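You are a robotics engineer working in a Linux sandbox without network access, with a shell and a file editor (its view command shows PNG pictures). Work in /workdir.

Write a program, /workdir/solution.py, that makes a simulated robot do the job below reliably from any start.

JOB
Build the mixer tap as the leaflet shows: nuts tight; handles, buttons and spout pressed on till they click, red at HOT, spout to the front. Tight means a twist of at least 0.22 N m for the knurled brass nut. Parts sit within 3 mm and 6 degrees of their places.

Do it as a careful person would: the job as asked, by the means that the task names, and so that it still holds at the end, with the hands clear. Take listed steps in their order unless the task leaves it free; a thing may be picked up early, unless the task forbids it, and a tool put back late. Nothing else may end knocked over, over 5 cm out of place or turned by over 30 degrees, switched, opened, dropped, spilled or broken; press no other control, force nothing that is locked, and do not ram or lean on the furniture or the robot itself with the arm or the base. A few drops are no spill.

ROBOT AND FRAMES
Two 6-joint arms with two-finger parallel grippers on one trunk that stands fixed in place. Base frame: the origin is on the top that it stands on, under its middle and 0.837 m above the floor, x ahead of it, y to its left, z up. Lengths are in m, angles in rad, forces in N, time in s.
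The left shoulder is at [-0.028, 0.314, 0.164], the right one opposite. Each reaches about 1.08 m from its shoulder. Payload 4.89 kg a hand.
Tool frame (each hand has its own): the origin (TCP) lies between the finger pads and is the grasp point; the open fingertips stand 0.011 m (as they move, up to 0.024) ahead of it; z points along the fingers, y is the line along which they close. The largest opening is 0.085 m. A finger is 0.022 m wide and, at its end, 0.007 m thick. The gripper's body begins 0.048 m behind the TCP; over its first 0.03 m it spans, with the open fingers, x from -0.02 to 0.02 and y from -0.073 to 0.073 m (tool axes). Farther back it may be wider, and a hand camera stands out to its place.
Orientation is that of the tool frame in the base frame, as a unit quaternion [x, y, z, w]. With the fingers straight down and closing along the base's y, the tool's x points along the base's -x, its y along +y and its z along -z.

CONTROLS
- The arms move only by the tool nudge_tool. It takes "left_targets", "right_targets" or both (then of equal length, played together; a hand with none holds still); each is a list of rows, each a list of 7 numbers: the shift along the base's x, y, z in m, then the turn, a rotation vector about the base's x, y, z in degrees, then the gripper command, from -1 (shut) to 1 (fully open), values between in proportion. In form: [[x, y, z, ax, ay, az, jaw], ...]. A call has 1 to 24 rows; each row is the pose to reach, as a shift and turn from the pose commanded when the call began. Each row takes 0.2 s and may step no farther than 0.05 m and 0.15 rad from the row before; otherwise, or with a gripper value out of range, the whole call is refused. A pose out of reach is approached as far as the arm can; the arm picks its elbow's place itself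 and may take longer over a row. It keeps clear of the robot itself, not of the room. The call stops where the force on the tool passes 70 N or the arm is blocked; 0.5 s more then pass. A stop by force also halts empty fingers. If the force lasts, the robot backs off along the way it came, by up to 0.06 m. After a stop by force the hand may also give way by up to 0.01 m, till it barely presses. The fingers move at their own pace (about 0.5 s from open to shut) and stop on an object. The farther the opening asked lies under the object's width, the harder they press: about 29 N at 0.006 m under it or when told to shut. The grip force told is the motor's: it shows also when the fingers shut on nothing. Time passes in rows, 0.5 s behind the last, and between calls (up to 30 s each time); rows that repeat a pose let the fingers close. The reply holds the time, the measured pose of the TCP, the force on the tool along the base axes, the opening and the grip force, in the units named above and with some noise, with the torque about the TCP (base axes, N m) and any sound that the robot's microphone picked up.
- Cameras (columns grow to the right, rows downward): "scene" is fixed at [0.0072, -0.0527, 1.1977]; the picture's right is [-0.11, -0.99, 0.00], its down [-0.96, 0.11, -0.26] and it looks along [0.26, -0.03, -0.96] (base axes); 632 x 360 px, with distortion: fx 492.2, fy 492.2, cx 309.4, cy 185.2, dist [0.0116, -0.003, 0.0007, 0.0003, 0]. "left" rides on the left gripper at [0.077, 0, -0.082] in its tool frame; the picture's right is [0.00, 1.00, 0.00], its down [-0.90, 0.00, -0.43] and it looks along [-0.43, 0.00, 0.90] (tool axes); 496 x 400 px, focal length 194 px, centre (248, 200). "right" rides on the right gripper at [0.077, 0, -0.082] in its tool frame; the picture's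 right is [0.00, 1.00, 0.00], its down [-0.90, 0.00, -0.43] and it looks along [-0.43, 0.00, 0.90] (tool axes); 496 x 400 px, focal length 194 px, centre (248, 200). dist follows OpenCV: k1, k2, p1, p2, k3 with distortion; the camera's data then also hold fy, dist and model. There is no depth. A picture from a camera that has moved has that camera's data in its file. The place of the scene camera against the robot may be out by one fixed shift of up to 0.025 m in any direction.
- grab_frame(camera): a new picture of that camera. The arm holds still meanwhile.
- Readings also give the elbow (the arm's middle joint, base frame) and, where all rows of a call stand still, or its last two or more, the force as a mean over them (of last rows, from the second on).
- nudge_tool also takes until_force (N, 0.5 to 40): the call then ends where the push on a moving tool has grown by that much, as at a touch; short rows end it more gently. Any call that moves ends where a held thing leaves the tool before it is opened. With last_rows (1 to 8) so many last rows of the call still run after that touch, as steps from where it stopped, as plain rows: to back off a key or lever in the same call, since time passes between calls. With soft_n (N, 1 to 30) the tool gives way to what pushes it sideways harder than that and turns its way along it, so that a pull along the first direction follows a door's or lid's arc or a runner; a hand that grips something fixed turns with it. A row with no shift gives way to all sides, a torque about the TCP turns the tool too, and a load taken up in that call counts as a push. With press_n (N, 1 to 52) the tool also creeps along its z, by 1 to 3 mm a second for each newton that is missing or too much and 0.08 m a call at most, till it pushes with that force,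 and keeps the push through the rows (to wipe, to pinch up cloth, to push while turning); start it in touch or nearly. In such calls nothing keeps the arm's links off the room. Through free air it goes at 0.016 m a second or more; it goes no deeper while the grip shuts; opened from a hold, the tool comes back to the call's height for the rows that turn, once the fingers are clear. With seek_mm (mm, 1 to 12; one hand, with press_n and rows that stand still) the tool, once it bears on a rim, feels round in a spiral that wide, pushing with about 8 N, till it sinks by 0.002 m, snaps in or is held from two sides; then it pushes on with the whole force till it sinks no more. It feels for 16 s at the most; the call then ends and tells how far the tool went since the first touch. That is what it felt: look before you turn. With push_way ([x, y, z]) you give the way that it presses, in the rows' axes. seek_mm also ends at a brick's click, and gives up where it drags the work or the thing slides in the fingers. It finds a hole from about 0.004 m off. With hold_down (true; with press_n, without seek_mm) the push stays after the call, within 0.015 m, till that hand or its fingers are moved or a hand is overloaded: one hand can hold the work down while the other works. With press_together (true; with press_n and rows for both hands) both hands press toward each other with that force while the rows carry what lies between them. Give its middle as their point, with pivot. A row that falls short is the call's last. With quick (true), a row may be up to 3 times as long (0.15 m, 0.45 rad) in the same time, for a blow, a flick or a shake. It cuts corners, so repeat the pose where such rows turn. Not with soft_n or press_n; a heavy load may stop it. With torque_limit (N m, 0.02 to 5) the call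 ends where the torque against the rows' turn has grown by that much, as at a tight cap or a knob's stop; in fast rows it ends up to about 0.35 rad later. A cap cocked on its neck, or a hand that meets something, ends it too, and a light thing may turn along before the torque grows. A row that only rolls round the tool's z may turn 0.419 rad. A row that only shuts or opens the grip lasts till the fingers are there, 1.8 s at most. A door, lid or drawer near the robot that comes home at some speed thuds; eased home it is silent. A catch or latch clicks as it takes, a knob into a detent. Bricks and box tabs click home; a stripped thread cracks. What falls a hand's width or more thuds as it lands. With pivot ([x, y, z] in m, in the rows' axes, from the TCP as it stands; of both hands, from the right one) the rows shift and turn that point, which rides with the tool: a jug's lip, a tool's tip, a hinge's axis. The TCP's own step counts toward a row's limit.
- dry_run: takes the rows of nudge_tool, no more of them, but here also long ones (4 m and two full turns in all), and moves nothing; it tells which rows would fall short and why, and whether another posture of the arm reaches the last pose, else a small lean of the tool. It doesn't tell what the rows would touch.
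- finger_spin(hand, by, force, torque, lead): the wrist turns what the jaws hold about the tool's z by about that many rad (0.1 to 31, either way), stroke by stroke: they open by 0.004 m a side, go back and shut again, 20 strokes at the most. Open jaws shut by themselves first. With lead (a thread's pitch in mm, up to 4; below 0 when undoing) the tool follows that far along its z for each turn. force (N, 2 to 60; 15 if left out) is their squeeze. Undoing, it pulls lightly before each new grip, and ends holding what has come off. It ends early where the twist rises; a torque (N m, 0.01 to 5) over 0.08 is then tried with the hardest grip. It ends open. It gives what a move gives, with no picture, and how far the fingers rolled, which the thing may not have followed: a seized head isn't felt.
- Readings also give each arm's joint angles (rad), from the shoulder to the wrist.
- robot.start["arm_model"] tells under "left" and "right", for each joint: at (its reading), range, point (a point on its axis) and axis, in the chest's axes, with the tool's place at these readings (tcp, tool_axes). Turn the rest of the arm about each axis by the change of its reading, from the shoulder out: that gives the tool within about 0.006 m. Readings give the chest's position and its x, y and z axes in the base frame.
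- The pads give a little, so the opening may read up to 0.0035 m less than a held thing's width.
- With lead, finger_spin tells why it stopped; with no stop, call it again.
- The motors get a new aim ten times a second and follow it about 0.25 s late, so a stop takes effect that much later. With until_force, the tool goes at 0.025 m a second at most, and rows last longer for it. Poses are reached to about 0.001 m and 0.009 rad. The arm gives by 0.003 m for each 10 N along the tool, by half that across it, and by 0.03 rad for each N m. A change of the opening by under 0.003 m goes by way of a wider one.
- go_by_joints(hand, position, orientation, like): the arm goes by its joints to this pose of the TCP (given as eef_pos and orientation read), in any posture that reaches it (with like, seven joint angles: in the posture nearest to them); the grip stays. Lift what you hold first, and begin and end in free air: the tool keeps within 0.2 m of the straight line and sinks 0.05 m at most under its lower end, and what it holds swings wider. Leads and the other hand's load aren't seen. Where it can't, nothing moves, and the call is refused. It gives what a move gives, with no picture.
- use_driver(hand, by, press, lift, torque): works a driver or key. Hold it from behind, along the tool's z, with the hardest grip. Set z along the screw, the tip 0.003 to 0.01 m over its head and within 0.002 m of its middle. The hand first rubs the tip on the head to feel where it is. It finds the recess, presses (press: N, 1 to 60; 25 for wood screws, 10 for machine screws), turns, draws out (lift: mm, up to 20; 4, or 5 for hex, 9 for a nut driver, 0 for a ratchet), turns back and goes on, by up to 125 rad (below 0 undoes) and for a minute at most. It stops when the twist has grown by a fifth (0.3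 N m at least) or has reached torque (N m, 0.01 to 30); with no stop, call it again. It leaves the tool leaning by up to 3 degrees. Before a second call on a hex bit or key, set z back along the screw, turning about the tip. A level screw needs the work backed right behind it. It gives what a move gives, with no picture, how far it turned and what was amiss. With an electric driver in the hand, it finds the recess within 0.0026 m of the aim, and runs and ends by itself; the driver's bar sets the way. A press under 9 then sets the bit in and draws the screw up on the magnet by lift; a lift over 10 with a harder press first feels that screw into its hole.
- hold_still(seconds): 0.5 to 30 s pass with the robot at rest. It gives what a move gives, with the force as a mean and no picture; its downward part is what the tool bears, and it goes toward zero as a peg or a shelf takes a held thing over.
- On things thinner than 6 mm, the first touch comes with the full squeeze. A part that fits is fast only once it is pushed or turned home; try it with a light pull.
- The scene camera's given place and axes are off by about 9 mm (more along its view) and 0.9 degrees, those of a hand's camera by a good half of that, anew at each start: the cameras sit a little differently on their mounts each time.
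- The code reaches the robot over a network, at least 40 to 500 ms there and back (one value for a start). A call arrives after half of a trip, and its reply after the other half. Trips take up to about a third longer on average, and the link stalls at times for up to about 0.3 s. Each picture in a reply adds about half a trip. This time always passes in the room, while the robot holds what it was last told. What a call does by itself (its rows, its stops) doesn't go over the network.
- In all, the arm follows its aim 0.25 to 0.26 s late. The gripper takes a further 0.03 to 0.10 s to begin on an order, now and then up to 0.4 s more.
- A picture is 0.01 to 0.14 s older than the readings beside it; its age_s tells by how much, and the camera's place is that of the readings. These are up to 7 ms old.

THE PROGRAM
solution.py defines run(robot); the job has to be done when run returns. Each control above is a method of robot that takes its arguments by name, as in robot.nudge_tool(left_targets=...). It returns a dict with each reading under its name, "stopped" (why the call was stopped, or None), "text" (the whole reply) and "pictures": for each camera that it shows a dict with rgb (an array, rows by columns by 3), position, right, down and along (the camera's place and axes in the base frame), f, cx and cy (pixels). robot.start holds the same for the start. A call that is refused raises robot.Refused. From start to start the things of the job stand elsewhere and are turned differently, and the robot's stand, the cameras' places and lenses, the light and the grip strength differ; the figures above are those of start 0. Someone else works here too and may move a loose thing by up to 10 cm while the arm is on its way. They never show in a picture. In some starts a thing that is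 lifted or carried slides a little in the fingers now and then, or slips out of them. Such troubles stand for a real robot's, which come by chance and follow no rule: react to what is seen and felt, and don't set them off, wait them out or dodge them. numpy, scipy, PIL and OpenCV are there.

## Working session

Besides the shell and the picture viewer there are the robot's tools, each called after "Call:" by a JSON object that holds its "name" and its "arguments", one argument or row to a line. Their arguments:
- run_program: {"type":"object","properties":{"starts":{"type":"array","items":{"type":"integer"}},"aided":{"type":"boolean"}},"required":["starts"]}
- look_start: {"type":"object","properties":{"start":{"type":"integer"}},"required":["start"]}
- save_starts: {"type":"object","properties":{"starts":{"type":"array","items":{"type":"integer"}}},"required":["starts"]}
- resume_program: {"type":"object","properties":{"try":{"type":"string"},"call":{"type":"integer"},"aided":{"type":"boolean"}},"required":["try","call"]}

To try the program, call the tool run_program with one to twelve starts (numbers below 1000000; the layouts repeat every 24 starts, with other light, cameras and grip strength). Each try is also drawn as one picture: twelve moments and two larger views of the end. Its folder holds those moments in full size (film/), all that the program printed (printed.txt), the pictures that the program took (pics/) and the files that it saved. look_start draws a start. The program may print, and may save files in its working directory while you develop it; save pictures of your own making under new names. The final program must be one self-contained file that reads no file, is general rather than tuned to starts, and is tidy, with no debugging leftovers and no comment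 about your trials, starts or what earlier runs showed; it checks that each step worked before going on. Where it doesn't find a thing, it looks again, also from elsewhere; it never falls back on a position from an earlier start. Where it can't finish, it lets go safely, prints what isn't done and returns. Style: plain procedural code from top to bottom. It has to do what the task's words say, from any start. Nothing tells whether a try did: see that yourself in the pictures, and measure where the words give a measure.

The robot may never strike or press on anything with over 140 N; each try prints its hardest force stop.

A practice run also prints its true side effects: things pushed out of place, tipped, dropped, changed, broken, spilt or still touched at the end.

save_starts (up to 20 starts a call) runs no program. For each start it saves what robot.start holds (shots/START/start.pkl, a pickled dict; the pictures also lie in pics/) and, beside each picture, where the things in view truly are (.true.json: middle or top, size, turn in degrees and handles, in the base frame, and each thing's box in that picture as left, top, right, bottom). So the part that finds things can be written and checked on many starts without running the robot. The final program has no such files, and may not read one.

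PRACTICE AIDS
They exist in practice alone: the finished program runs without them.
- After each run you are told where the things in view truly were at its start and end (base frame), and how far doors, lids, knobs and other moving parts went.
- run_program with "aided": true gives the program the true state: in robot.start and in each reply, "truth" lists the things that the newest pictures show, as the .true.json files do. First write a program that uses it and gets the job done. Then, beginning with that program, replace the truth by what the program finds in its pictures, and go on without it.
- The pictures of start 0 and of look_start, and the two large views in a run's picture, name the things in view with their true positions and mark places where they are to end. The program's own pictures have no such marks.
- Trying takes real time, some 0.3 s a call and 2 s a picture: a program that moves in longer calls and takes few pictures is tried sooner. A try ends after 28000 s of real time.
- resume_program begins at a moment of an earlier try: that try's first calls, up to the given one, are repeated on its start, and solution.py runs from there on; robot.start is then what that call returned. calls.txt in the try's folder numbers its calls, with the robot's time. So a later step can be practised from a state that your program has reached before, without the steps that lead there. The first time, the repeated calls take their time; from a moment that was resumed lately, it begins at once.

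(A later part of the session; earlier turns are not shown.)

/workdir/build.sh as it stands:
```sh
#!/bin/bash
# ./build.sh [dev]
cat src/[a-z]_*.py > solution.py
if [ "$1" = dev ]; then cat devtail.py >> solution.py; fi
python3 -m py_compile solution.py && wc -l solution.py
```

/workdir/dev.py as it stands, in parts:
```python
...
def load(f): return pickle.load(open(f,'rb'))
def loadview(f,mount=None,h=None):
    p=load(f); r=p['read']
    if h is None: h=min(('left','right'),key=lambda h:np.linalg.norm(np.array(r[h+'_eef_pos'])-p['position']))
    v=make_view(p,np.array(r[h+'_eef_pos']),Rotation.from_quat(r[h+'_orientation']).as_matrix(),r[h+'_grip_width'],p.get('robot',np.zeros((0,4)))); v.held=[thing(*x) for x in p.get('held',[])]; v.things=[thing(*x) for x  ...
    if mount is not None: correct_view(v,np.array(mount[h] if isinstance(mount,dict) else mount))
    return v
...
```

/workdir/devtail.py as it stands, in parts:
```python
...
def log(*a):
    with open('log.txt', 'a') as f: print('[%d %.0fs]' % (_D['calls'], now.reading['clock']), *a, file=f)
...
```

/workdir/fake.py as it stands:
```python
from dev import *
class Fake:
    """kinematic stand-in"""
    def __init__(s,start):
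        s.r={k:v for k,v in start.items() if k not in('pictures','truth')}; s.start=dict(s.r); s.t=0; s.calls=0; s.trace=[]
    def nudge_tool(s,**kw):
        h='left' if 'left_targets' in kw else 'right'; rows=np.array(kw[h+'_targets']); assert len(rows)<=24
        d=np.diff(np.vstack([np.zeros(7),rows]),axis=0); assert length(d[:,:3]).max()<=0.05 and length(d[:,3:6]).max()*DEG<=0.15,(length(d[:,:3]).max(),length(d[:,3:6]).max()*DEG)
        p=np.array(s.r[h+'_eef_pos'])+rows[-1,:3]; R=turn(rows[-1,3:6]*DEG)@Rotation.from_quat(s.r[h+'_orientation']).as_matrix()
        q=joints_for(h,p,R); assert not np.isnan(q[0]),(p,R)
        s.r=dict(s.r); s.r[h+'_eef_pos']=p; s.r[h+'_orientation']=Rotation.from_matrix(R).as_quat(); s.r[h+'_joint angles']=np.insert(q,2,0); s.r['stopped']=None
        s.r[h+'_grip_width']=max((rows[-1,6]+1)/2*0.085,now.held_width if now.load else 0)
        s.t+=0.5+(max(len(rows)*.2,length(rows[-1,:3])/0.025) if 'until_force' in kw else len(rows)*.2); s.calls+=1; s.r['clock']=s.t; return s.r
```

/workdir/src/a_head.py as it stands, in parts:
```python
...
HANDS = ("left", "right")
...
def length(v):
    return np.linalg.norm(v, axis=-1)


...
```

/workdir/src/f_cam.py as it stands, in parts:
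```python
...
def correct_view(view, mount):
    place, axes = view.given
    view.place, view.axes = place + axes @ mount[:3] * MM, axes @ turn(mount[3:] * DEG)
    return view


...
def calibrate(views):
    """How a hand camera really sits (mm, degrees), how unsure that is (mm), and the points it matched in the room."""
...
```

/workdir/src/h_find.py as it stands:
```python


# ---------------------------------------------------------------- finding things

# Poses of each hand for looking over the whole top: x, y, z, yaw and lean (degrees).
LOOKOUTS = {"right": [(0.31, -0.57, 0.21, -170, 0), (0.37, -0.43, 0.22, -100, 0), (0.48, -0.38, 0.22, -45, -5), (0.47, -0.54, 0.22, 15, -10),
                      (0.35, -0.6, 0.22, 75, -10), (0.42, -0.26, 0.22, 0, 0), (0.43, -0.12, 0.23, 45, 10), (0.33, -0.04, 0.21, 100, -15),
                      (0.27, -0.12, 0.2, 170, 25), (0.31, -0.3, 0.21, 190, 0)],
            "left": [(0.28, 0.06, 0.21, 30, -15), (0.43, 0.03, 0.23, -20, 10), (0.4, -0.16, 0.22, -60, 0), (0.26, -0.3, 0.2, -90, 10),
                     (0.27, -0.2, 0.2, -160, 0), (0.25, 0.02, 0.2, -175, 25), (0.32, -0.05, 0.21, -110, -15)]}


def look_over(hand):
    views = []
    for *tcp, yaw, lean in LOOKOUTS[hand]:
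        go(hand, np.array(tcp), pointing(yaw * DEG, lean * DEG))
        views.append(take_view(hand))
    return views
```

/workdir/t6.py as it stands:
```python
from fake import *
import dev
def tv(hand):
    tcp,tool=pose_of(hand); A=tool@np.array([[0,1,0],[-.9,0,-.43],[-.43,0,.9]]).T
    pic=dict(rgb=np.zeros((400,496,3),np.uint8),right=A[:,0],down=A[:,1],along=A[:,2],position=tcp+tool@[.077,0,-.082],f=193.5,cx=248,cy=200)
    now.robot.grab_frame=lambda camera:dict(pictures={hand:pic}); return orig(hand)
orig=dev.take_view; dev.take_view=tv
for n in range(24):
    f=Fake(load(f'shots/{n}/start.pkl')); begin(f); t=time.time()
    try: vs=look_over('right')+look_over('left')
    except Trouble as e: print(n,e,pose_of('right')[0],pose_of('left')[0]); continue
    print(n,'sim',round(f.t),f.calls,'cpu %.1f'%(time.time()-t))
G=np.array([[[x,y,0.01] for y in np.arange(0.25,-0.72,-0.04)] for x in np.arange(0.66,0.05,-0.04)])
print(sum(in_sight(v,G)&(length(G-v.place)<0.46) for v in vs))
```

View /workdir/v/a.png

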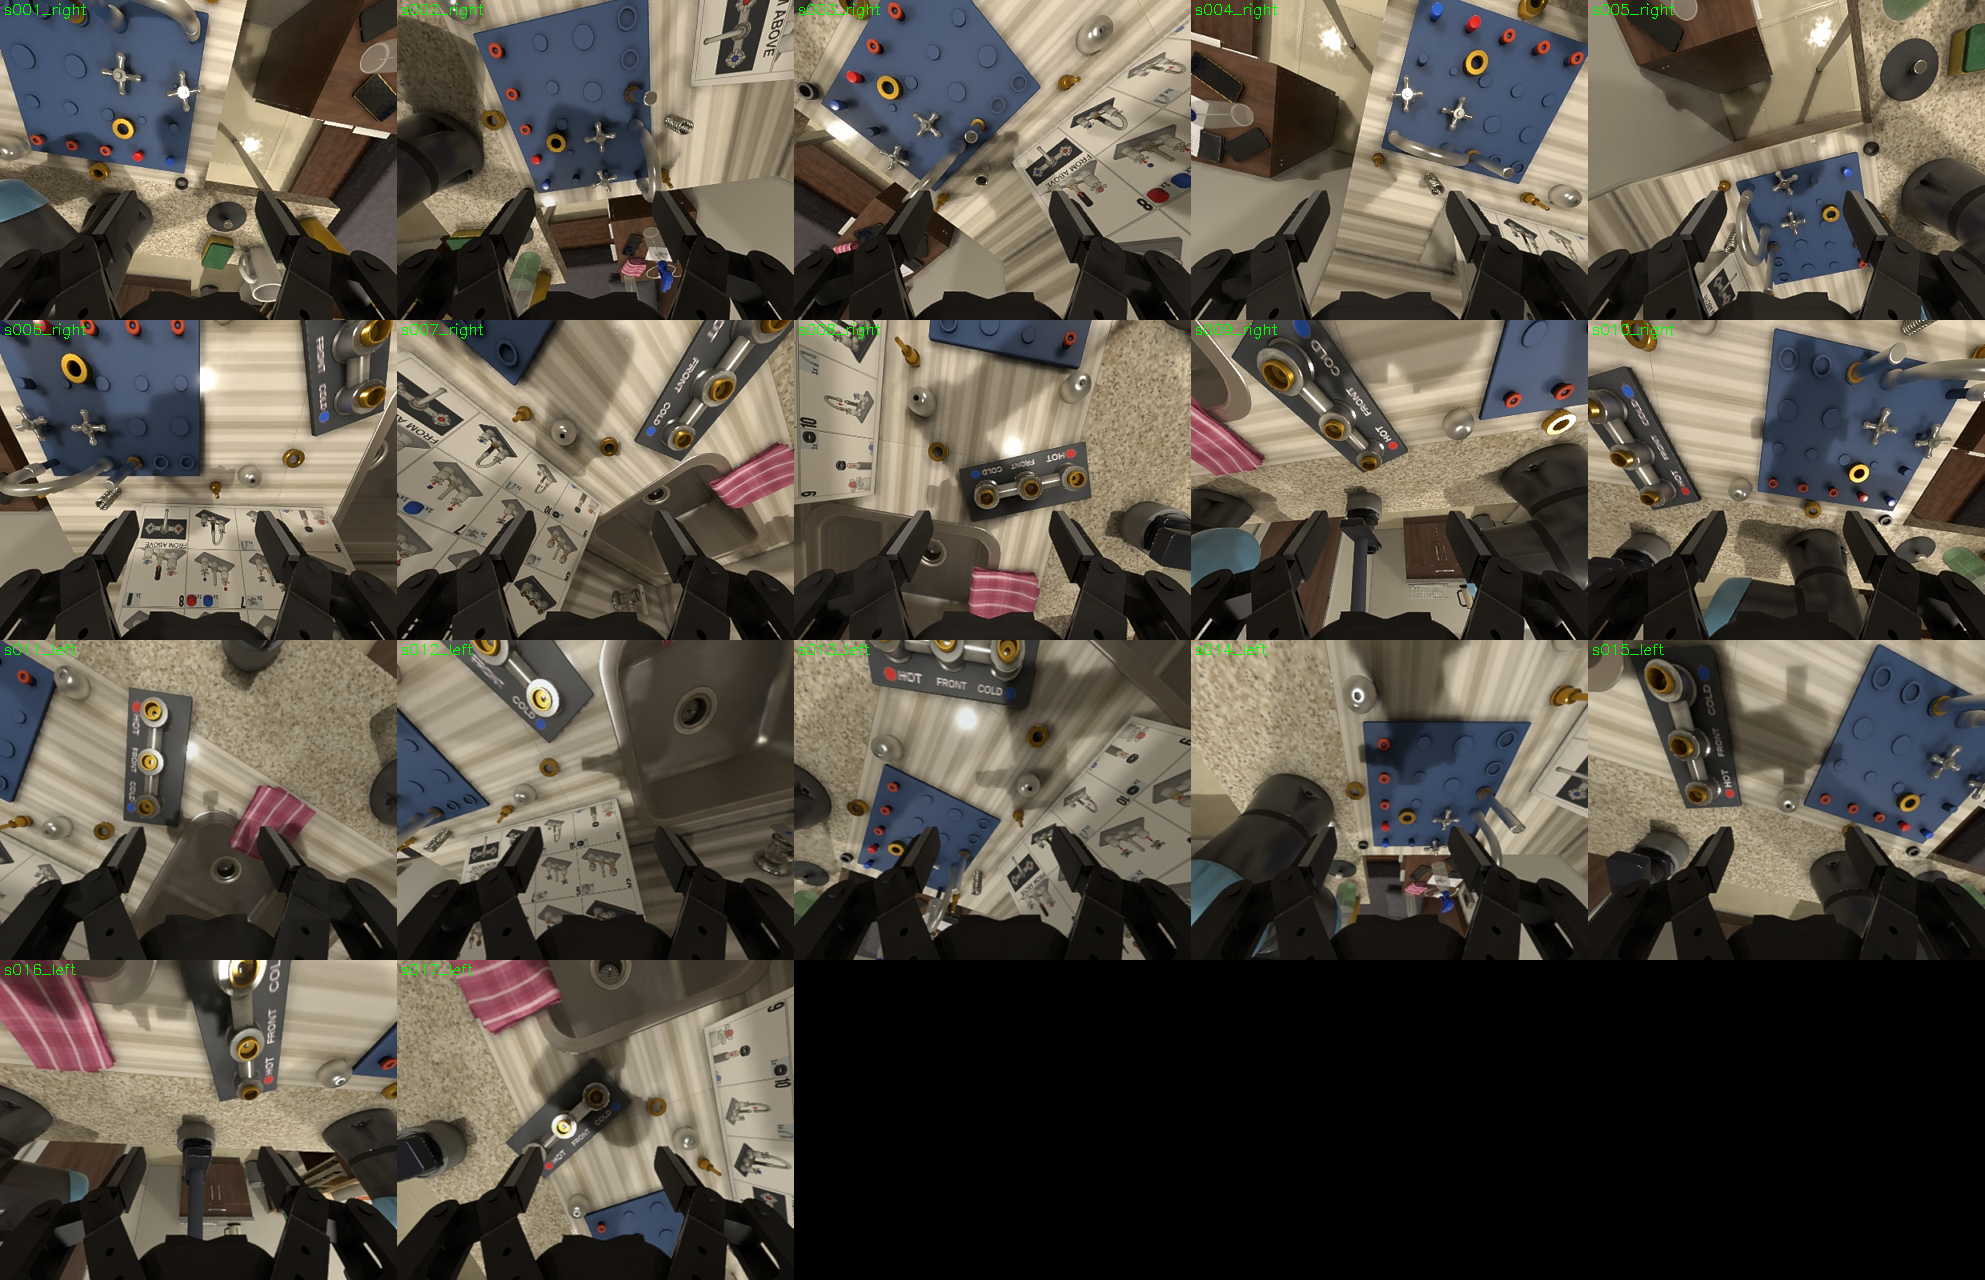

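```bash
cd /workdir && sed -i 's/(0.31, -0.57, 0.21, -170, 0)/(0.31, -0.54, 0.21, -170, 0)/; s/(0.35, -0.6, 0.22, 75, -10)/(0.36, -0.53, 0.22, 70, -10)/; s/(0.31, -0.3, 0.21, 190, 0)/(0.3, -0.28, 0.21, 160, 0)/' src/h_find.py
python3 t6.py | head -3; ./build.sh dev
```

```text
0 sim 60 23 cpu 2.1
1 sim 60 23 cpu 2.3
2 sim 58 22 cpu 2.4
779 solution.py
```

Call:
{"name": "run_program", "arguments": {
  "starts": [241,242,245,246,248,250,252,253,255,256,260,262],
  "aided": true
}}

```text
start 241: the program ran to its end; ended at 72 s after 40 calls; force stops 0; side effects: none; picture: runs/026_start241/film.png
truly, at the start (base frame, m): mixer body middle [0.341, -0.046, 0.029], turned -104.0 degrees; orange seal middle [0.198, -0.285, 0.022], turned -90.0 degrees; orange seal middle [0.198, -0.345, 0.022], turned -90.0 degrees; orange seal middle [0.198, -0.405, 0.022], turned -90.0 degrees; valve cartridge middle [0.329, -0.212, 0.026], turned 28.0 degrees; bell cover middle [0.452, -0.318, 0.017], turned -64.0 degrees; valve cartridge middle [0.203, -0.169, 0.026], turned 86.0 degrees; bell cover middle [0.487, -0.507, 0.017], turned -51.0 degrees; riser pipe middle [0.393, -0.38, 0.061], turned -90.0 degrees; coil spring middle [0.113, -0.303, 0.012], turned 90.0 degrees; black collar middle [0.14, -0.584, 0.005], turned 176.0 degrees; knurled brass nut middle [0.141, -0.205, 0.007], turned -156.0 degrees; knurled brass nut middle [0.253, -0.313, 0.017], turned 8.0 degrees; knurled brass nut middle [0.457, -0.215, 0.007], turned 18.0 degrees; cross handle middle [0.328, -0.441, 0.025], turned -90.0 degrees; red button middle [0.198, -0.465, 0.024], turned -90.0 degrees
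truly, at the end (base frame, m): mixer body middle [0.341, -0.046, 0.029], turned -104.0 degrees; orange seal middle [0.198, -0.285, 0.022], turned -90.0 degrees; orange seal middle [0.198, -0.345, 0.022], turned -90.0 degrees; orange seal middle [0.198, -0.405, 0.022], turned -90.0 degrees; valve cartridge middle [0.329, -0.212, 0.026], turned 28.0 degrees; valve cartridge middle [0.203, -0.169, 0.026], turned 86.0 degrees; bell cover middle [0.487, -0.507, 0.017], turned -51.0 degrees; riser pipe middle [0.393, -0.38, 0.061], turned -90.0 degrees; coil spring middle [0.113, -0.303, 0.012], turned 90.0 degrees; knurled brass nut middle [0.141, -0.205, 0.007], turned -156.0 degrees; knurled brass nut middle [0.253, -0.313, 0.017], turned 8.0 degrees; knurled brass nut middle [0.457, -0.215, 0.007], turned 18.0 degrees; cross handle middle [0.328, -0.441, 0.025], turned -90.0 degrees; red button middle [0.198, -0.465, 0.024], turned -90.0 degrees; cross handle middle [0.328, -0.52, 0.025], turned -90.0 degrees; blue button middle [0.198, -0.525, 0.024], turned -90.0 degrees

start 242: the program ran to its end; ended at 82 s after 40 calls; force stops 0; side effects: none; picture: runs/026_start242/film.png
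truly, at the start (base frame, m): mixer body middle [0.421, -0.139, 0.028], turned 76.0 degrees; orange seal middle [0.232, -0.343, 0.022], turned -87.0 degrees; orange seal middle [0.235, -0.403, 0.022], turned -87.0 degrees; orange seal middle [0.239, -0.463, 0.022], turned -87.0 degrees; valve cartridge middle [0.215, -0.261, 0.026], turned -130.0 degrees; bell cover middle [0.299, -0.342, 0.027], turned -16.0 degrees; valve cartridge middle [0.514, -0.586, 0.026], turned -26.0 degrees; bell cover middle [0.366, -0.415, 0.027], turned -87.0 degrees; riser pipe middle [0.432, -0.427, 0.061], turned -87.0 degrees; coil spring middle [0.282, -0.573, 0.04], turned 15.0 degrees; black collar middle [0.513, -0.339, 0.005], turned 45.0 degrees; knurled brass nut middle [0.505, -0.394, 0.007], turned -96.0 degrees; knurled brass nut middle [0.205, -0.636, 0.007], turned -154.0 degrees; knurled brass nut middle [0.304, -0.463, 0.017], turned -87.0 degrees; cross handle middle [0.37, -0.491, 0.025], turned -87.0 degrees; red button middle [0.242, -0.522, 0.024], turned -87.0 degrees
truly, at the end (base frame, m): mixer body middle [0.421, -0.139, 0.028], turned 76.0 degrees; orange seal middle [0.239, -0.463, 0.022], turned -87.0 degrees; valve cartridge middle [0.215, -0.261, 0.026], turned -130.0 degrees; bell cover middle [0.299, -0.342, 0.027], turned -16.0 degrees; valve cartridge middle [0.514, -0.586, 0.026], turned -26.0 degrees; bell cover middle [0.366, -0.415, 0.027], turned -87.0 degrees; riser pipe middle [0.432, -0.427, 0.061], turned -87.0 degrees; coil spring middle [0.282, -0.573, 0.04], turned 15.0 degrees; black collar middle [0.513, -0.339, 0.005], turned 45.0 degrees; knurled brass nut middle [0.505, -0.394, 0.007], turned -96.0 degrees; knurled brass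 nut middle [0.205, -0.636, 0.007], turned -154.0 degrees; knurled brass nut middle [0.304, -0.463, 0.017], turned -87.0 degrees; cross handle middle [0.37, -0.491, 0.025], turned -87.0 degrees; red button middle [0.242, -0.522, 0.024], turned -87.0 degrees; cross handle middle [0.375, -0.57, 0.025], turned -87.0 degrees; swan neck middle [0.438, -0.531, 0.072], turned 3.0 degrees

start 245: the program ran to its end; ended at 72 s after 39 calls; force stops 0; side effects: none; picture: runs/026_start245/film.png
truly, at the start (base frame, m): mixer body middle [0.337, -0.049, 0.028], turned -89.0 degrees; orange seal middle [0.247, -0.235, 0.022], turned -90.0 degrees; orange seal middle [0.247, -0.295, 0.022], turned -90.0 degrees; orange seal middle [0.247, -0.355, 0.022], turned -90.0 degrees; valve cartridge middle [0.499, -0.162, 0.026], turned 76.0 degrees; bell cover middle [0.463, -0.014, 0.017], turned 46.0 degrees; valve cartridge middle [0.344, -0.178, 0.016], turned 8.0 degrees; bell cover middle [0.24, -0.021, 0.017], turned -6.0 degrees; riser pipe middle [0.442, -0.33, 0.061], turned -90.0 degrees; coil spring middle [0.193, -0.46, 0.03], turned 63.0 degrees; black collar middle [0.186, -0.258, 0.005], turned -80.0 degrees; knurled brass nut middle [0.224, -0.101, 0.007], turned 156.0 degrees; knurled brass nut middle [0.506, -0.33, 0.007], turned -54.0 degrees; knurled brass nut middle [0.556, -0.463, 0.007], turned -118.0 degrees; cross handle middle [0.359, -0.376, 0.025], turned 107.0 degrees; red button middle [0.247, -0.415, 0.024], turned -90.0 degrees
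truly, at the end (base frame, m): mixer body middle [0.337, -0.049, 0.028], turned -89.0 degrees; orange seal middle [0.247, -0.235, 0.022], turned -90.0 degrees; orange seal middle [0.247, -0.295, 0.022], turned -90.0 degrees; orange seal middle [0.247, -0.355, 0.022], turned -90.0 degrees; valve cartridge middle [0.499, -0.162, 0.026], turned 76.0 degrees; bell cover middle [0.463, -0.014, 0.017], turned 46.0 degrees; valve cartridge middle [0.344, -0.178, 0.016], turned 8.0 degrees; bell cover middle [0.24, -0.021, 0.017], turned -6.0 degrees; riser pipe middle [0.442, -0.33, 0.061], turned -90.0 degrees; coil spring middle [0.193, -0.46, 0.03], turned 63.0 degrees; black collar middle [0.186, -0.258, 0.005], turned -80.0 degrees; knurled brass nut middle [0.224, -0.101, 0.007], turned 156.0 degrees; knurled brass nut middle [0.506, -0.33, 0.007], turned -54.0 degrees; knurled brass nut middle [0.556, -0.463, 0.007], turned -118.0 degrees; cross handle middle [0.359, -0.376, 0.025], turned 107.0 degrees; red button middle [0.247, -0.415, 0.024], turned -90.0 degrees

start 246: the program ran to its end; ended at 76 s after 41 calls; force stops 0; side effects: none; picture: runs/026_start246/film.png
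truly, at the start (base frame, m): mixer body middle [0.224, -0.008, 0.028], turned 112.0 degrees; orange seal middle [0.247, -0.235, 0.022], turned -90.0 degrees; orange seal middle [0.247, -0.295, 0.022], turned -90.0 degrees; orange seal middle [0.247, -0.355, 0.022], turned -90.0 degrees; valve cartridge middle [0.306, -0.39, 0.036], turned -73.0 degrees; bell cover middle [0.193, -0.473, 0.022], turned 179.0 degrees; valve cartridge middle [0.515, -0.167, 0.026], turned 125.0 degrees; bell cover middle [0.494, -0.517, 0.017], turned -87.0 degrees; riser pipe middle [0.442, -0.33, 0.061], turned -90.0 degrees; coil spring middle [0.498, -0.405, 0.03], turned 139.0 degrees; black collar middle [0.316, -0.531, 0.005], turned -74.0 degrees; knurled brass nut middle [0.19, -0.316, 0.007], turned 123.0 degrees; knurled brass nut middle [0.422, -0.063, 0.007], turned -27.0 degrees; knurled brass nut middle [0.448, -0.14, 0.007], turned -100.0 degrees; cross handle middle [0.377, -0.391, 0.025], turned -90.0 degrees; red button middle [0.247, -0.415, 0.024], turned -90.0 degrees
truly, at the end (base frame, m): mixer body middle [0.224, -0.008, 0.028], turned 112.0 degrees; orange seal middle [0.247, -0.235, 0.022], turned -90.0 degrees; orange seal middle [0.247, -0.295, 0.022], turned -90.0 degrees; valve cartridge middle [0.306, -0.39, 0.036], turned -73.0 degrees; bell cover middle [0.193, -0.473, 0.022], turned 179.0 degrees; valve cartridge middle [0.515, -0.167, 0.026], turned 125.0 degrees; bell cover middle [0.494, -0.517, 0.017], turned -87.0 degrees; riser pipe middle [0.442, -0.33, 0.061], turned -90.0 degrees; coil spring middle [0.498, -0.405, 0.03], turned 139.0 degrees; black collar middle [0.316, -0.531, 0.005], turned -74.0 degrees; knurled brass nut middle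 [0.19, -0.316, 0.007], turned 123.0 degrees; knurled brass nut middle [0.422, -0.063, 0.007], turned -27.0 degrees; knurled brass nut middle [0.448, -0.14, 0.007], turned -100.0 degrees; cross handle middle [0.377, -0.391, 0.025], turned -90.0 degrees; red button middle [0.247, -0.415, 0.024], turned -90.0 degrees; cross handle middle [0.377, -0.47, 0.025], turned -90.0 degrees

start 248: the program ran to its end; ended at 79 s after 39 calls; force stops 0; side effects: none; picture: runs/026_start248/film.png
truly, at the start (base frame, m): mixer body middle [0.288, 0.097, 0.028], turned -34.0 degrees; orange seal middle [0.248, -0.185, 0.022], turned -90.0 degrees; orange seal middle [0.248, -0.245, 0.022], turned -90.0 degrees; orange seal middle [0.248, -0.305, 0.022], turned -90.0 degrees; valve cartridge middle [0.532, -0.393, 0.009], turned 51.0 degrees; bell cover middle [0.19, -0.349, 0.017], turned 70.0 degrees; valve cartridge middle [0.517, -0.28, 0.026], turned -146.0 degrees; bell cover middle [0.193, -0.146, 0.017], turned -111.0 degrees; riser pipe middle [0.443, -0.28, 0.061], turned -90.0 degrees; coil spring middle [0.447, -0.49, 0.03], turned -159.0 degrees; black collar middle [0.313, -0.367, 0.015], turned -90.0 degrees; knurled brass nut middle [0.289, -0.156, 0.017], turned 88.0 degrees; knurled brass nut middle [0.365, -0.159, 0.017], turned -154.0 degrees; knurled brass nut middle [0.468, 0.07, 0.007], turned -39.0 degrees; cross handle middle [0.378, -0.341, 0.025], turned -90.0 degrees; red button middle [0.248, -0.365, 0.024], turned -90.0 degrees
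truly, at the end (base frame, m): mixer body middle [0.288, 0.097, 0.028], turned -34.0 degrees; orange seal middle [0.248, -0.185, 0.022], turned -90.0 degrees; orange seal middle [0.248, -0.245, 0.022], turned -90.0 degrees; orange seal middle [0.248, -0.305, 0.022], turned -90.0 degrees; valve cartridge middle [0.532, -0.393, 0.009], turned 51.0 degrees; bell cover middle [0.19, -0.349, 0.017], turned 70.0 degrees; valve cartridge middle [0.517, -0.28, 0.026], turned -146.0 degrees; bell cover middle [0.193, -0.146, 0.017], turned -111.0 degrees; riser pipe middle [0.443, -0.28, 0.061], turned -90.0 degrees; coil spring middle [0.447, -0.49, 0.03], turned -159.0 degrees; black collar middle [0.313, -0.367, 0.015], turned -90.0 degrees; knurled brass nut middle [0.289, -0.156, 0.017], turned 88.0 degrees; knurled brass nut middle [0.365, -0.159, 0.017], turned -154.0 degrees; knurled brass nut middle [0.468, 0.07, 0.007], turned -39.0 degrees; cross handle middle [0.378, -0.341, 0.025], turned -90.0 degrees; red button middle [0.248, -0.365, 0.024], turned -90.0 degrees

start 250: the program ran to its end; ended at 67 s after 40 calls; force stops 0; side effects: none; picture: runs/026_start250/film.png
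truly, at the start (base frame, m): mixer body middle [0.329, 0.029, 0.028], turned -178.0 degrees; orange seal middle [0.247, -0.235, 0.022], turned -90.0 degrees; orange seal middle [0.247, -0.355, 0.022], turned -90.0 degrees; valve cartridge middle [0.502, -0.386, 0.026], turned -10.0 degrees; bell cover middle [0.506, -0.224, 0.017], turned -12.0 degrees; valve cartridge middle [0.185, -0.322, 0.026], turned 139.0 degrees; bell cover middle [0.32, -0.074, 0.017], turned -88.0 degrees; riser pipe middle [0.442, -0.33, 0.061], turned -90.0 degrees; coil spring middle [0.199, -0.224, 0.03], turned -165.0 degrees; black collar middle [0.486, -0.307, 0.01], turned 9.0 degrees; knurled brass nut middle [0.191, -0.505, 0.007], turned 44.0 degrees; knurled brass nut middle [0.467, -0.15, 0.007], turned -101.0 degrees; knurled brass nut middle [0.209, -0.135, 0.007], turned -102.0 degrees; cross handle middle [0.377, -0.391, 0.025], turned -90.0 degrees; red button middle [0.247, -0.415, 0.024], turned -90.0 degrees; cross handle middle [0.377, -0.47, 0.025], turned -90.0 degrees
truly, at the end (base frame, m): mixer body middle [0.329, 0.029, 0.028], turned -178.0 degrees; orange seal middle [0.247, -0.235, 0.022], turned -90.0 degrees; orange seal middle [0.247, -0.295, 0.022], turned -90.0 degrees; orange seal middle [0.247, -0.355, 0.022], turned -90.0 degrees; valve cartridge middle [0.502, -0.386, 0.026], turned -10.0 degrees; bell cover middle [0.506, -0.224, 0.017], turned -12.0 degrees; valve cartridge middle [0.185, -0.322, 0.026], turned 139.0 degrees; bell cover middle [0.32, -0.074, 0.017], turned -88.0 degrees; riser pipe middle [0.442, -0.33, 0.061], turned -90.0 degrees; coil spring middle [0.199, -0.224, 0.03], turned -165.0 degrees; black collar middle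 [0.486, -0.307, 0.01], turned 9.0 degrees; knurled brass nut middle [0.191, -0.505, 0.007], turned 44.0 degrees; knurled brass nut middle [0.467, -0.15, 0.007], turned -101.0 degrees; knurled brass nut middle [0.209, -0.135, 0.007], turned -102.0 degrees; cross handle middle [0.377, -0.391, 0.025], turned -90.0 degrees; red button middle [0.247, -0.415, 0.024], turned -90.0 degrees

start 252: the program ran to its end; ended at 69 s after 40 calls; force stops 0; side effects: none; picture: runs/026_start252/film.png
truly, at the start (base frame, m): mixer body middle [0.257, -0.015, 0.028], turned -30.0 degrees; orange seal middle [0.247, -0.235, 0.022], turned -90.0 degrees; orange seal middle [0.247, -0.295, 0.022], turned -90.0 degrees; orange seal middle [0.247, -0.355, 0.022], turned -90.0 degrees; valve cartridge middle [0.201, -0.249, 0.026], turned -84.0 degrees; bell cover middle [0.481, -0.129, 0.017], turned -45.0 degrees; valve cartridge middle [0.256, -0.528, 0.026], turned -151.0 degrees; bell cover middle [0.336, -0.164, 0.017], turned -172.0 degrees; riser pipe middle [0.442, -0.33, 0.061], turned -90.0 degrees; coil spring middle [0.513, -0.256, 0.012], turned -90.0 degrees; black collar middle [0.197, -0.333, 0.005], turned 68.0 degrees; knurled brass nut middle [0.44, -0.021, 0.007], turned 51.0 degrees; knurled brass nut middle [0.53, -0.458, 0.007], turned 29.0 degrees; knurled brass nut middle [0.202, -0.387, 0.013], turned -175.0 degrees; cross handle middle [0.377, -0.391, 0.025], turned -90.0 degrees; red button middle [0.247, -0.415, 0.024], turned -90.0 degrees
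truly, at the end (base frame, m): mixer body middle [0.257, -0.015, 0.028], turned -30.0 degrees; orange seal middle [0.247, -0.235, 0.022], turned -90.0 degrees; orange seal middle [0.247, -0.295, 0.022], turned -90.0 degrees; orange seal middle [0.247, -0.355, 0.022], turned -90.0 degrees; valve cartridge middle [0.201, -0.249, 0.026], turned -84.0 degrees; bell cover middle [0.481, -0.129, 0.017], turned -45.0 degrees; valve cartridge middle [0.256, -0.528, 0.026], turned -151.0 degrees; bell cover middle [0.336, -0.164, 0.017], turned -172.0 degrees; riser pipe middle [0.442, -0.33, 0.061], turned -90.0 degrees; coil spring middle [0.513, -0.256, 0.012], turned -90.0 degrees; black collar middle [0.197, -0.333, 0.005], turned 68.0 degrees; knurled brass nut middle [0.44, -0.021, 0.007], turned 51.0 degrees; knurled brass nut middle [0.53, -0.458, 0.007], turned 29.0 degrees; knurled brass nut middle [0.202, -0.387, 0.013], turned -175.0 degrees; cross handle middle [0.377, -0.391, 0.025], turned -90.0 degrees; red button middle [0.247, -0.415, 0.024], turned -90.0 degrees

start 253: the program ran to its end; ended at 69 s after 39 calls; force stops 0; side effects: none; picture: runs/026_start253/film.png
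truly, at the start (base frame, m): mixer body middle [0.281, -0.027, 0.028], turned 34.0 degrees; valve cartridge middle [0.526, -0.372, 0.009], turned -97.0 degrees; bell cover middle [0.495, -0.113, 0.017], turned -108.0 degrees; valve cartridge middle [0.381, -0.28, 0.036], turned -115.0 degrees; bell cover middle [0.491, -0.421, 0.017], turned -92.0 degrees; riser pipe middle [0.44, -0.347, 0.061], turned -95.0 degrees; coil spring middle [0.348, -0.219, 0.04], turned 165.0 degrees; black collar middle [0.301, -0.457, 0.015], turned 103.0 degrees; knurled brass nut middle [0.188, -0.341, 0.007], turned -54.0 degrees; knurled brass nut middle [0.298, -0.331, 0.017], turned 42.0 degrees; knurled brass nut middle [0.209, -0.259, 0.014], turned -10.0 degrees; cross handle middle [0.37, -0.403, 0.025], turned -95.0 degrees; red button middle [0.238, -0.416, 0.024], turned -95.0 degrees; cross handle middle [0.364, -0.482, 0.025], turned -95.0 degrees; blue button middle [0.234, -0.476, 0.024], turned -95.0 degrees; swan neck middle [0.431, -0.451, 0.072], turned -5.0 degrees
truly, at the end (base frame, m): mixer body middle [0.281, -0.027, 0.028], turned 34.0 degrees; orange seal middle [0.253, -0.237, 0.022], turned -95.0 degrees; orange seal middle [0.248, -0.297, 0.022], turned -95.0 degrees; valve cartridge middle [0.526, -0.372, 0.009], turned -97.0 degrees; bell cover middle [0.495, -0.113, 0.017], turned -108.0 degrees; valve cartridge middle [0.381, -0.28, 0.036], turned -115.0 degrees; bell cover middle [0.491, -0.421, 0.017], turned -92.0 degrees; riser pipe middle [0.44, -0.347, 0.061], turned -95.0 degrees; coil spring middle [0.348, -0.219, 0.04], turned 165.0 degrees; black collar middle [0.301, -0.457, 0.015], turned 103.0 degrees; knurled brass nut middle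 [0.188, -0.341, 0.007], turned -54.0 degrees; knurled brass nut middle [0.298, -0.331, 0.017], turned 42.0 degrees; knurled brass nut middle [0.209, -0.259, 0.014], turned -10.0 degrees; cross handle middle [0.37, -0.403, 0.025], turned -95.0 degrees; cross handle middle [0.364, -0.482, 0.025], turned -95.0 degrees; swan neck middle [0.431, -0.451, 0.072], turned -5.0 degrees
truly, parts that move: tap nozzle turns from 0 (shut) to 28 (open) degrees: -0 at the start, -0 to -0 on the way, -0 at the end

start 255: the program ran to its end; ended at 70 s after 39 calls; force stops 0; side effects: none; picture: runs/026_start255/film.png
truly, at the start (base frame, m): mixer body middle [0.287, -0.129, 0.028], turned -98.0 degrees; orange seal middle [0.248, -0.335, 0.022], turned -90.0 degrees; orange seal middle [0.248, -0.395, 0.022], turned -90.0 degrees; orange seal middle [0.248, -0.455, 0.022], turned -90.0 degrees; valve cartridge middle [0.188, -0.289, 0.026], turned -57.0 degrees; bell cover middle [0.502, -0.36, 0.017], turned -63.0 degrees; valve cartridge middle [0.488, -0.517, 0.027], turned 93.0 degrees; bell cover middle [0.186, -0.477, 0.017], turned 131.0 degrees; riser pipe middle [0.443, -0.43, 0.061], turned -90.0 degrees; coil spring middle [0.31, -0.486, 0.04], turned 65.0 degrees; black collar middle [0.205, -0.396, 0.011], turned 53.0 degrees; knurled brass nut middle [0.497, -0.463, 0.007], turned 63.0 degrees; knurled brass nut middle [0.459, -0.208, 0.007], turned -141.0 degrees; knurled brass nut middle [0.347, -0.632, 0.007], turned 88.0 degrees; cross handle middle [0.377, -0.491, 0.025], turned -90.0 degrees; red button middle [0.248, -0.515, 0.024], turned -90.0 degrees
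truly, at the end (base frame, m): mixer body middle [0.287, -0.129, 0.028], turned -98.0 degrees; orange seal middle [0.248, -0.335, 0.022], turned -90.0 degrees; orange seal middle [0.248, -0.395, 0.022], turned -90.0 degrees; orange seal middle [0.248, -0.455, 0.022], turned -90.0 degrees; valve cartridge middle [0.188, -0.289, 0.026], turned -57.0 degrees; valve cartridge middle [0.488, -0.517, 0.027], turned 93.0 degrees; bell cover middle [0.186, -0.477, 0.017], turned 131.0 degrees; coil spring middle [0.31, -0.486, 0.04], turned 65.0 degrees; black collar middle [0.205, -0.396, 0.011], turned 53.0 degrees; knurled brass nut middle [0.497, -0.463, 0.007], turned 63.0 degrees; knurled brass nut middle [0.459, -0.208, 0.007], turned -141.0 degrees; knurled brass nut middle [0.347, -0.632, 0.007], turned 88.0 degrees; cross handle middle [0.377, -0.491, 0.025], turned -90.0 degrees; red button middle [0.248, -0.515, 0.024], turned -90.0 degrees; cross handle middle [0.377, -0.57, 0.025], turned -90.0 degrees; blue button middle [0.247, -0.575, 0.024], turned -90.0 degrees

start 256: the program ran to its end; ended at 67 s after 40 calls; force stops 0; side effects: none; picture: runs/026_start256/film.png
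truly, at the start (base frame, m): mixer body middle [0.212, -0.005, 0.028], turned -171.0 degrees; orange seal middle [0.248, -0.235, 0.022], turned -90.0 degrees; orange seal middle [0.248, -0.295, 0.022], turned -90.0 degrees; orange seal middle [0.248, -0.355, 0.022], turned -90.0 degrees; valve cartridge middle [0.418, -0.103, 0.026], turned -40.0 degrees; bell cover middle [0.484, -0.005, 0.017], turned 58.0 degrees; valve cartridge middle [0.437, -0.173, 0.026], turned 35.0 degrees; bell cover middle [0.507, -0.461, 0.017], turned 110.0 degrees; riser pipe middle [0.443, -0.33, 0.061], turned -90.0 degrees; coil spring middle [0.184, -0.488, 0.012], turned 95.0 degrees; black collar middle [0.189, -0.277, 0.005], turned -134.0 degrees; knurled brass nut middle [0.239, -0.164, 0.007], turned 25.0 degrees; knurled brass nut middle [0.493, -0.314, 0.007], turned -38.0 degrees; knurled brass nut middle [0.384, -0.156, 0.007], turned 88.0 degrees; cross handle middle [0.378, -0.391, 0.025], turned -90.0 degrees; red button middle [0.248, -0.415, 0.024], turned -90.0 degrees
truly, at the end (base frame, m): mixer body middle [0.212, -0.005, 0.028], turned -171.0 degrees; orange seal middle [0.248, -0.235, 0.022], turned -90.0 degrees; orange seal middle [0.248, -0.295, 0.022], turned -90.0 degrees; orange seal middle [0.248, -0.355, 0.022], turned -90.0 degrees; valve cartridge middle [0.418, -0.103, 0.026], turned -40.0 degrees; bell cover middle [0.484, -0.005, 0.017], turned 58.0 degrees; valve cartridge middle [0.437, -0.173, 0.026], turned 35.0 degrees; bell cover middle [0.507, -0.461, 0.017], turned 110.0 degrees; riser pipe middle [0.443, -0.33, 0.061], turned -90.0 degrees; coil spring middle [0.184, -0.488, 0.012], turned 95.0 degrees; black collar middle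 [0.189, -0.277, 0.005], turned -134.0 degrees; knurled brass nut middle [0.239, -0.164, 0.007], turned 25.0 degrees; knurled brass nut middle [0.384, -0.156, 0.007], turned 88.0 degrees; cross handle middle [0.378, -0.391, 0.025], turned -90.0 degrees; red button middle [0.248, -0.415, 0.024], turned -90.0 degrees; cross handle middle [0.378, -0.49, 0.025], turned -44.0 degrees

start 260: the program ran to its end; ended at 80 s after 40 calls; force stops 0; side effects: none; picture: runs/026_start260/film.png
truly, at the start (base frame, m): mixer body middle [0.249, -0.123, 0.028], turned 1.0 degrees; orange seal middle [0.197, -0.285, 0.022], turned -90.0 degrees; orange seal middle [0.197, -0.345, 0.022], turned -90.0 degrees; orange seal middle [0.197, -0.405, 0.022], turned -90.0 degrees; valve cartridge middle [0.329, -0.033, 0.026], turned -142.0 degrees; bell cover middle [0.453, -0.409, 0.017], turned 117.0 degrees; valve cartridge middle [0.151, -0.291, 0.026], turned -56.0 degrees; bell cover middle [0.448, -0.199, 0.017], turned -159.0 degrees; riser pipe middle [0.392, -0.38, 0.061], turned -90.0 degrees; coil spring middle [0.476, -0.533, 0.03], turned 25.0 degrees; black collar middle [0.24, -0.501, 0.015], turned -121.0 degrees; knurled brass nut middle [0.152, -0.511, 0.013], turned 62.0 degrees; knurled brass nut middle [0.408, -0.106, 0.007], turned -75.0 degrees; knurled brass nut middle [0.242, -0.226, 0.007], turned -68.0 degrees; cross handle middle [0.327, -0.441, 0.025], turned -90.0 degrees; red button middle [0.197, -0.465, 0.024], turned -90.0 degrees
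truly, at the end (base frame, m): mixer body middle [0.249, -0.123, 0.028], turned 1.0 degrees; orange seal middle [0.197, -0.285, 0.022], turned -90.0 degrees; orange seal middle [0.197, -0.345, 0.022], turned -90.0 degrees; orange seal middle [0.197, -0.405, 0.022], turned -90.0 degrees; valve cartridge middle [0.329, -0.033, 0.026], turned -142.0 degrees; bell cover middle [0.453, -0.409, 0.017], turned 117.0 degrees; valve cartridge middle [0.151, -0.291, 0.026], turned -56.0 degrees; bell cover middle [0.448, -0.199, 0.017], turned -159.0 degrees; coil spring middle [0.476, -0.533, 0.03], turned 25.0 degrees; black collar middle [0.24, -0.501, 0.015], turned -121.0 degrees; knurled brass nut middle [0.152, -0.511, 0.013], turned 62.0 degrees; knurled brass nut middle [0.408, -0.106, 0.007], turned -75.0 degrees; knurled brass nut middle [0.242, -0.226, 0.007], turned -68.0 degrees; cross handle middle [0.327, -0.441, 0.025], turned -90.0 degrees; red button middle [0.197, -0.465, 0.024], turned -90.0 degrees; cross handle middle [0.327, -0.52, 0.025], turned -90.0 degrees
truly, parts that move: tap nozzle turns from 0 (shut) to 28 (open) degrees: -0 at the start, -0 to -0 on the way, -0 at the end

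start 262: the program ran to its end; ended at 73 s after 40 calls; force stops 0; side effects: none; picture: runs/026_start262/film.png
truly, at the start (base frame, m): mixer body middle [0.368, 0.009, 0.028], turned 177.0 degrees; orange seal middle [0.247, -0.235, 0.022], turned -90.0 degrees; orange seal middle [0.247, -0.295, 0.022], turned -90.0 degrees; orange seal middle [0.247, -0.355, 0.022], turned -90.0 degrees; valve cartridge middle [0.313, -0.208, 0.036], turned 15.0 degrees; bell cover middle [0.339, -0.271, 0.027], turned -57.0 degrees; valve cartridge middle [0.532, -0.355, 0.026], turned -38.0 degrees; bell cover middle [0.195, -0.222, 0.022], turned 22.0 degrees; riser pipe middle [0.442, -0.33, 0.061], turned -90.0 degrees; coil spring middle [0.268, -0.533, 0.03], turned -122.0 degrees; black collar middle [0.185, -0.524, 0.005], turned 104.0 degrees; knurled brass nut middle [0.203, -0.357, 0.013], turned 101.0 degrees; knurled brass nut middle [0.506, -0.202, 0.007], turned -55.0 degrees; knurled brass nut middle [0.605, -0.402, 0.007], turned -138.0 degrees; cross handle middle [0.377, -0.391, 0.025], turned -90.0 degrees; red button middle [0.247, -0.415, 0.024], turned -90.0 degrees
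truly, at the end (base frame, m): mixer body middle [0.368, 0.009, 0.028], turned 177.0 degrees; orange seal middle [0.247, -0.235, 0.022], turned -90.0 degrees; orange seal middle [0.247, -0.295, 0.022], turned -90.0 degrees; orange seal middle [0.247, -0.355, 0.022], turned -90.0 degrees; valve cartridge middle [0.313, -0.208, 0.036], turned 15.0 degrees; bell cover middle [0.339, -0.271, 0.027], turned -57.0 degrees; valve cartridge middle [0.532, -0.355, 0.026], turned -38.0 degrees; bell cover middle [0.195, -0.222, 0.022], turned 22.0 degrees; riser pipe middle [0.442, -0.33, 0.061], turned -90.0 degrees; coil spring middle [0.268, -0.533, 0.03], turned -122.0 degrees; black collar middle [0.185, -0.524, 0.005], turned 104.0 degrees; knurled brass nut middle [0.203, -0.357, 0.013], turned 101.0 degrees; knurled brass nut middle [0.506, -0.202, 0.007], turned -55.0 degrees; knurled brass nut middle [0.605, -0.402, 0.007], turned -138.0 degrees; cross handle middle [0.377, -0.391, 0.025], turned -90.0 degrees; red button middle [0.247, -0.415, 0.024], turned -90.0 degrees
```

```bash
cd /workdir; grep -l "stopped\|reach" runs/026*/log.txt; cat > prep.py <<'E'
from dev import *
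# calibrate all surveys, cache mounts + truth
KIND={'orange seal':'seal','valve cartridge':'cartridge','bell cover':'cover','riser pipe':'riser','coil spring':'spring','black collar':'collar','knurled brass nut':'nut','cross handle':'handle','red button':'red button','blue button':'blue button','swan neck':'spout','mixer body':'plate'}
def truth_of(vs):
    T=[]
    for v in vs:
        for t in v.truth or []:
            k=KIND.get(t['name'],t['name'])
            if not any(u['kind']==k and length(np.array(u['centre'])-t['centre'])<0.004 for u in T): T.append(dict(t,kind=k))
    return T
def survey(d):
    vs=[loadview(f) for f in sorted(glob.glob(d+'/s0*.pkl'))[:17]]
    c=f'cache/{d.split("/")[-1]}.pk'
    if not os.path.exists(c):
        out={}
        for h in HANDS: out[h]=calibrate([v for v in vs if v.hand==h])
        pickle.dump(out,open(c,'wb'))
    out=load(c)
    for v in vs: correct_view(v,out[v.hand][0])
    return vs,out,truth_of(vs)
RUNS=sorted(glob.glob('runs/02[56]_*'))
if __name__=='__main__':
    for d in RUNS:
        t=time.time(); vs,out,T=survey(d)
        print(d[5:],*[(out[h][0],round(float(out[h][1]),2),len(out[h][2])) for h in HANDS],len(T),'%.1fs'%(time.time()-t))
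E
mkdir -p cache; python3 prep.py | sed 's/array//g'
```

```text
025_start240 (([-3.44,  1.66, -0.17, -0.47,  0.38,  0.09]), 0.1, 1087) (([ 1.28,  0.65,  5.55, -0.03, -0.22, -0.12]), 0.2, 388) 21 5.5s
025_start247 (([ 2.64,  4.54, -2.96,  0.75, -0.03,  0.  ]), 0.1, 1232) (([-1.51, -5.78,  2.9 , -0.  , -0.06,  0.27]), 0.21, 466) 17 5.8s
026_start241 (([ 1.79,  0.63, -0.59,  0.17, -0.15, -0.12]), 0.1, 753) (([-4.15,  2.69, -5.02,  0.17, -0.28, -0.12]), 0.22, 325) 18 5.8s
026_start242 (([1.44, 2.69, 1.1 , 0.25, 0.45, 0.07]), 0.1, 996) (([-1.81,  2.81, -0.22, -0.7 , -0.06,  0.2 ]), 0.16, 325) 16 5.2s
026_start245 (([-0.16, -0.09,  1.83, -0.22, -0.17,  0.12]), 0.1, 973) (([-0.53, -1.46, -9.04, -0.26,  0.19,  0.69]), 0.16, 425) 16 5.4s
026_start246 (([ 2.08,  0.39,  3.38, -0.56, -0.03, -0.06]), 0.1, 726) (([ 0.52,  6.32, -0.57,  0.17,  0.  ,  0.26]), 0.18, 420) 18 6.1s
026_start248 (([-4.49,  4.34, -2.8 , -0.02,  0.46,  0.21]), 0.1, 1036) (([ 3.14, -0.09,  7.84, -0.2 ,  0.43,  0.3 ]), 0.19, 354) 16 6.3s
026_start250 (([ 0.89,  2.64, -4.38, -0.24,  0.04,  0.39]), 0.11, 906) (([-1.81, -1.26,  2.21,  0.37,  0.02,  0.05]), 0.18, 281) 19 5.4s
026_start252 (([ 9.26,  0.8 ,  6.6 ,  0.24, -0.23,  0.26]), 0.11, 845) (([-1.16,  2.11, -4.95,  0.04,  0.46, -0.19]), 0.19, 414) 18 5.8s
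026_start253 (([-2.93,  0.73, -5.  ,  0.39,  0.42, -0.06]), 0.1, 1050) (([ 0.24,  1.05, -2.04,  0.17, -0.02,  0.13]), 0.15, 505) 22 5.9s
026_start255 (([ 0.77, -0.78,  0.86,  0.06,  0.12, -0.38]), 0.1, 1073) (([  3.7 ,  -0.45, -13.52,  -0.38,   0.13,  -0.01]), 0.24, 312) 18 5.3s
026_start256 (([ -2.56,   0.17, -17.14,   0.79,  -0.07,  -0.29]), 0.1, 947) (([ 1.4 ,  2.1 , -2.61,  0.3 ,  0.46,  0.76]), 0.15, 514) 17 5.1s
026_start260 (([ -3.57,  -0.22, -11.3 ,   0.31,  -0.07,   0.08]), 0.1, 770) (([ 1.58, -6.35, -8.18,  0.07,  0.08,  0.71]), 0.19, 284) 19 4.9s
026_start262 (([-0.96,  0.26, -9.23, -0.28, -0.21,  0.01]), 0.1, 1099) (([ 0.04,  0.49,  4.81, -0.31, -0.18, -0.03]), 0.19, 383) 18 6.2s
```

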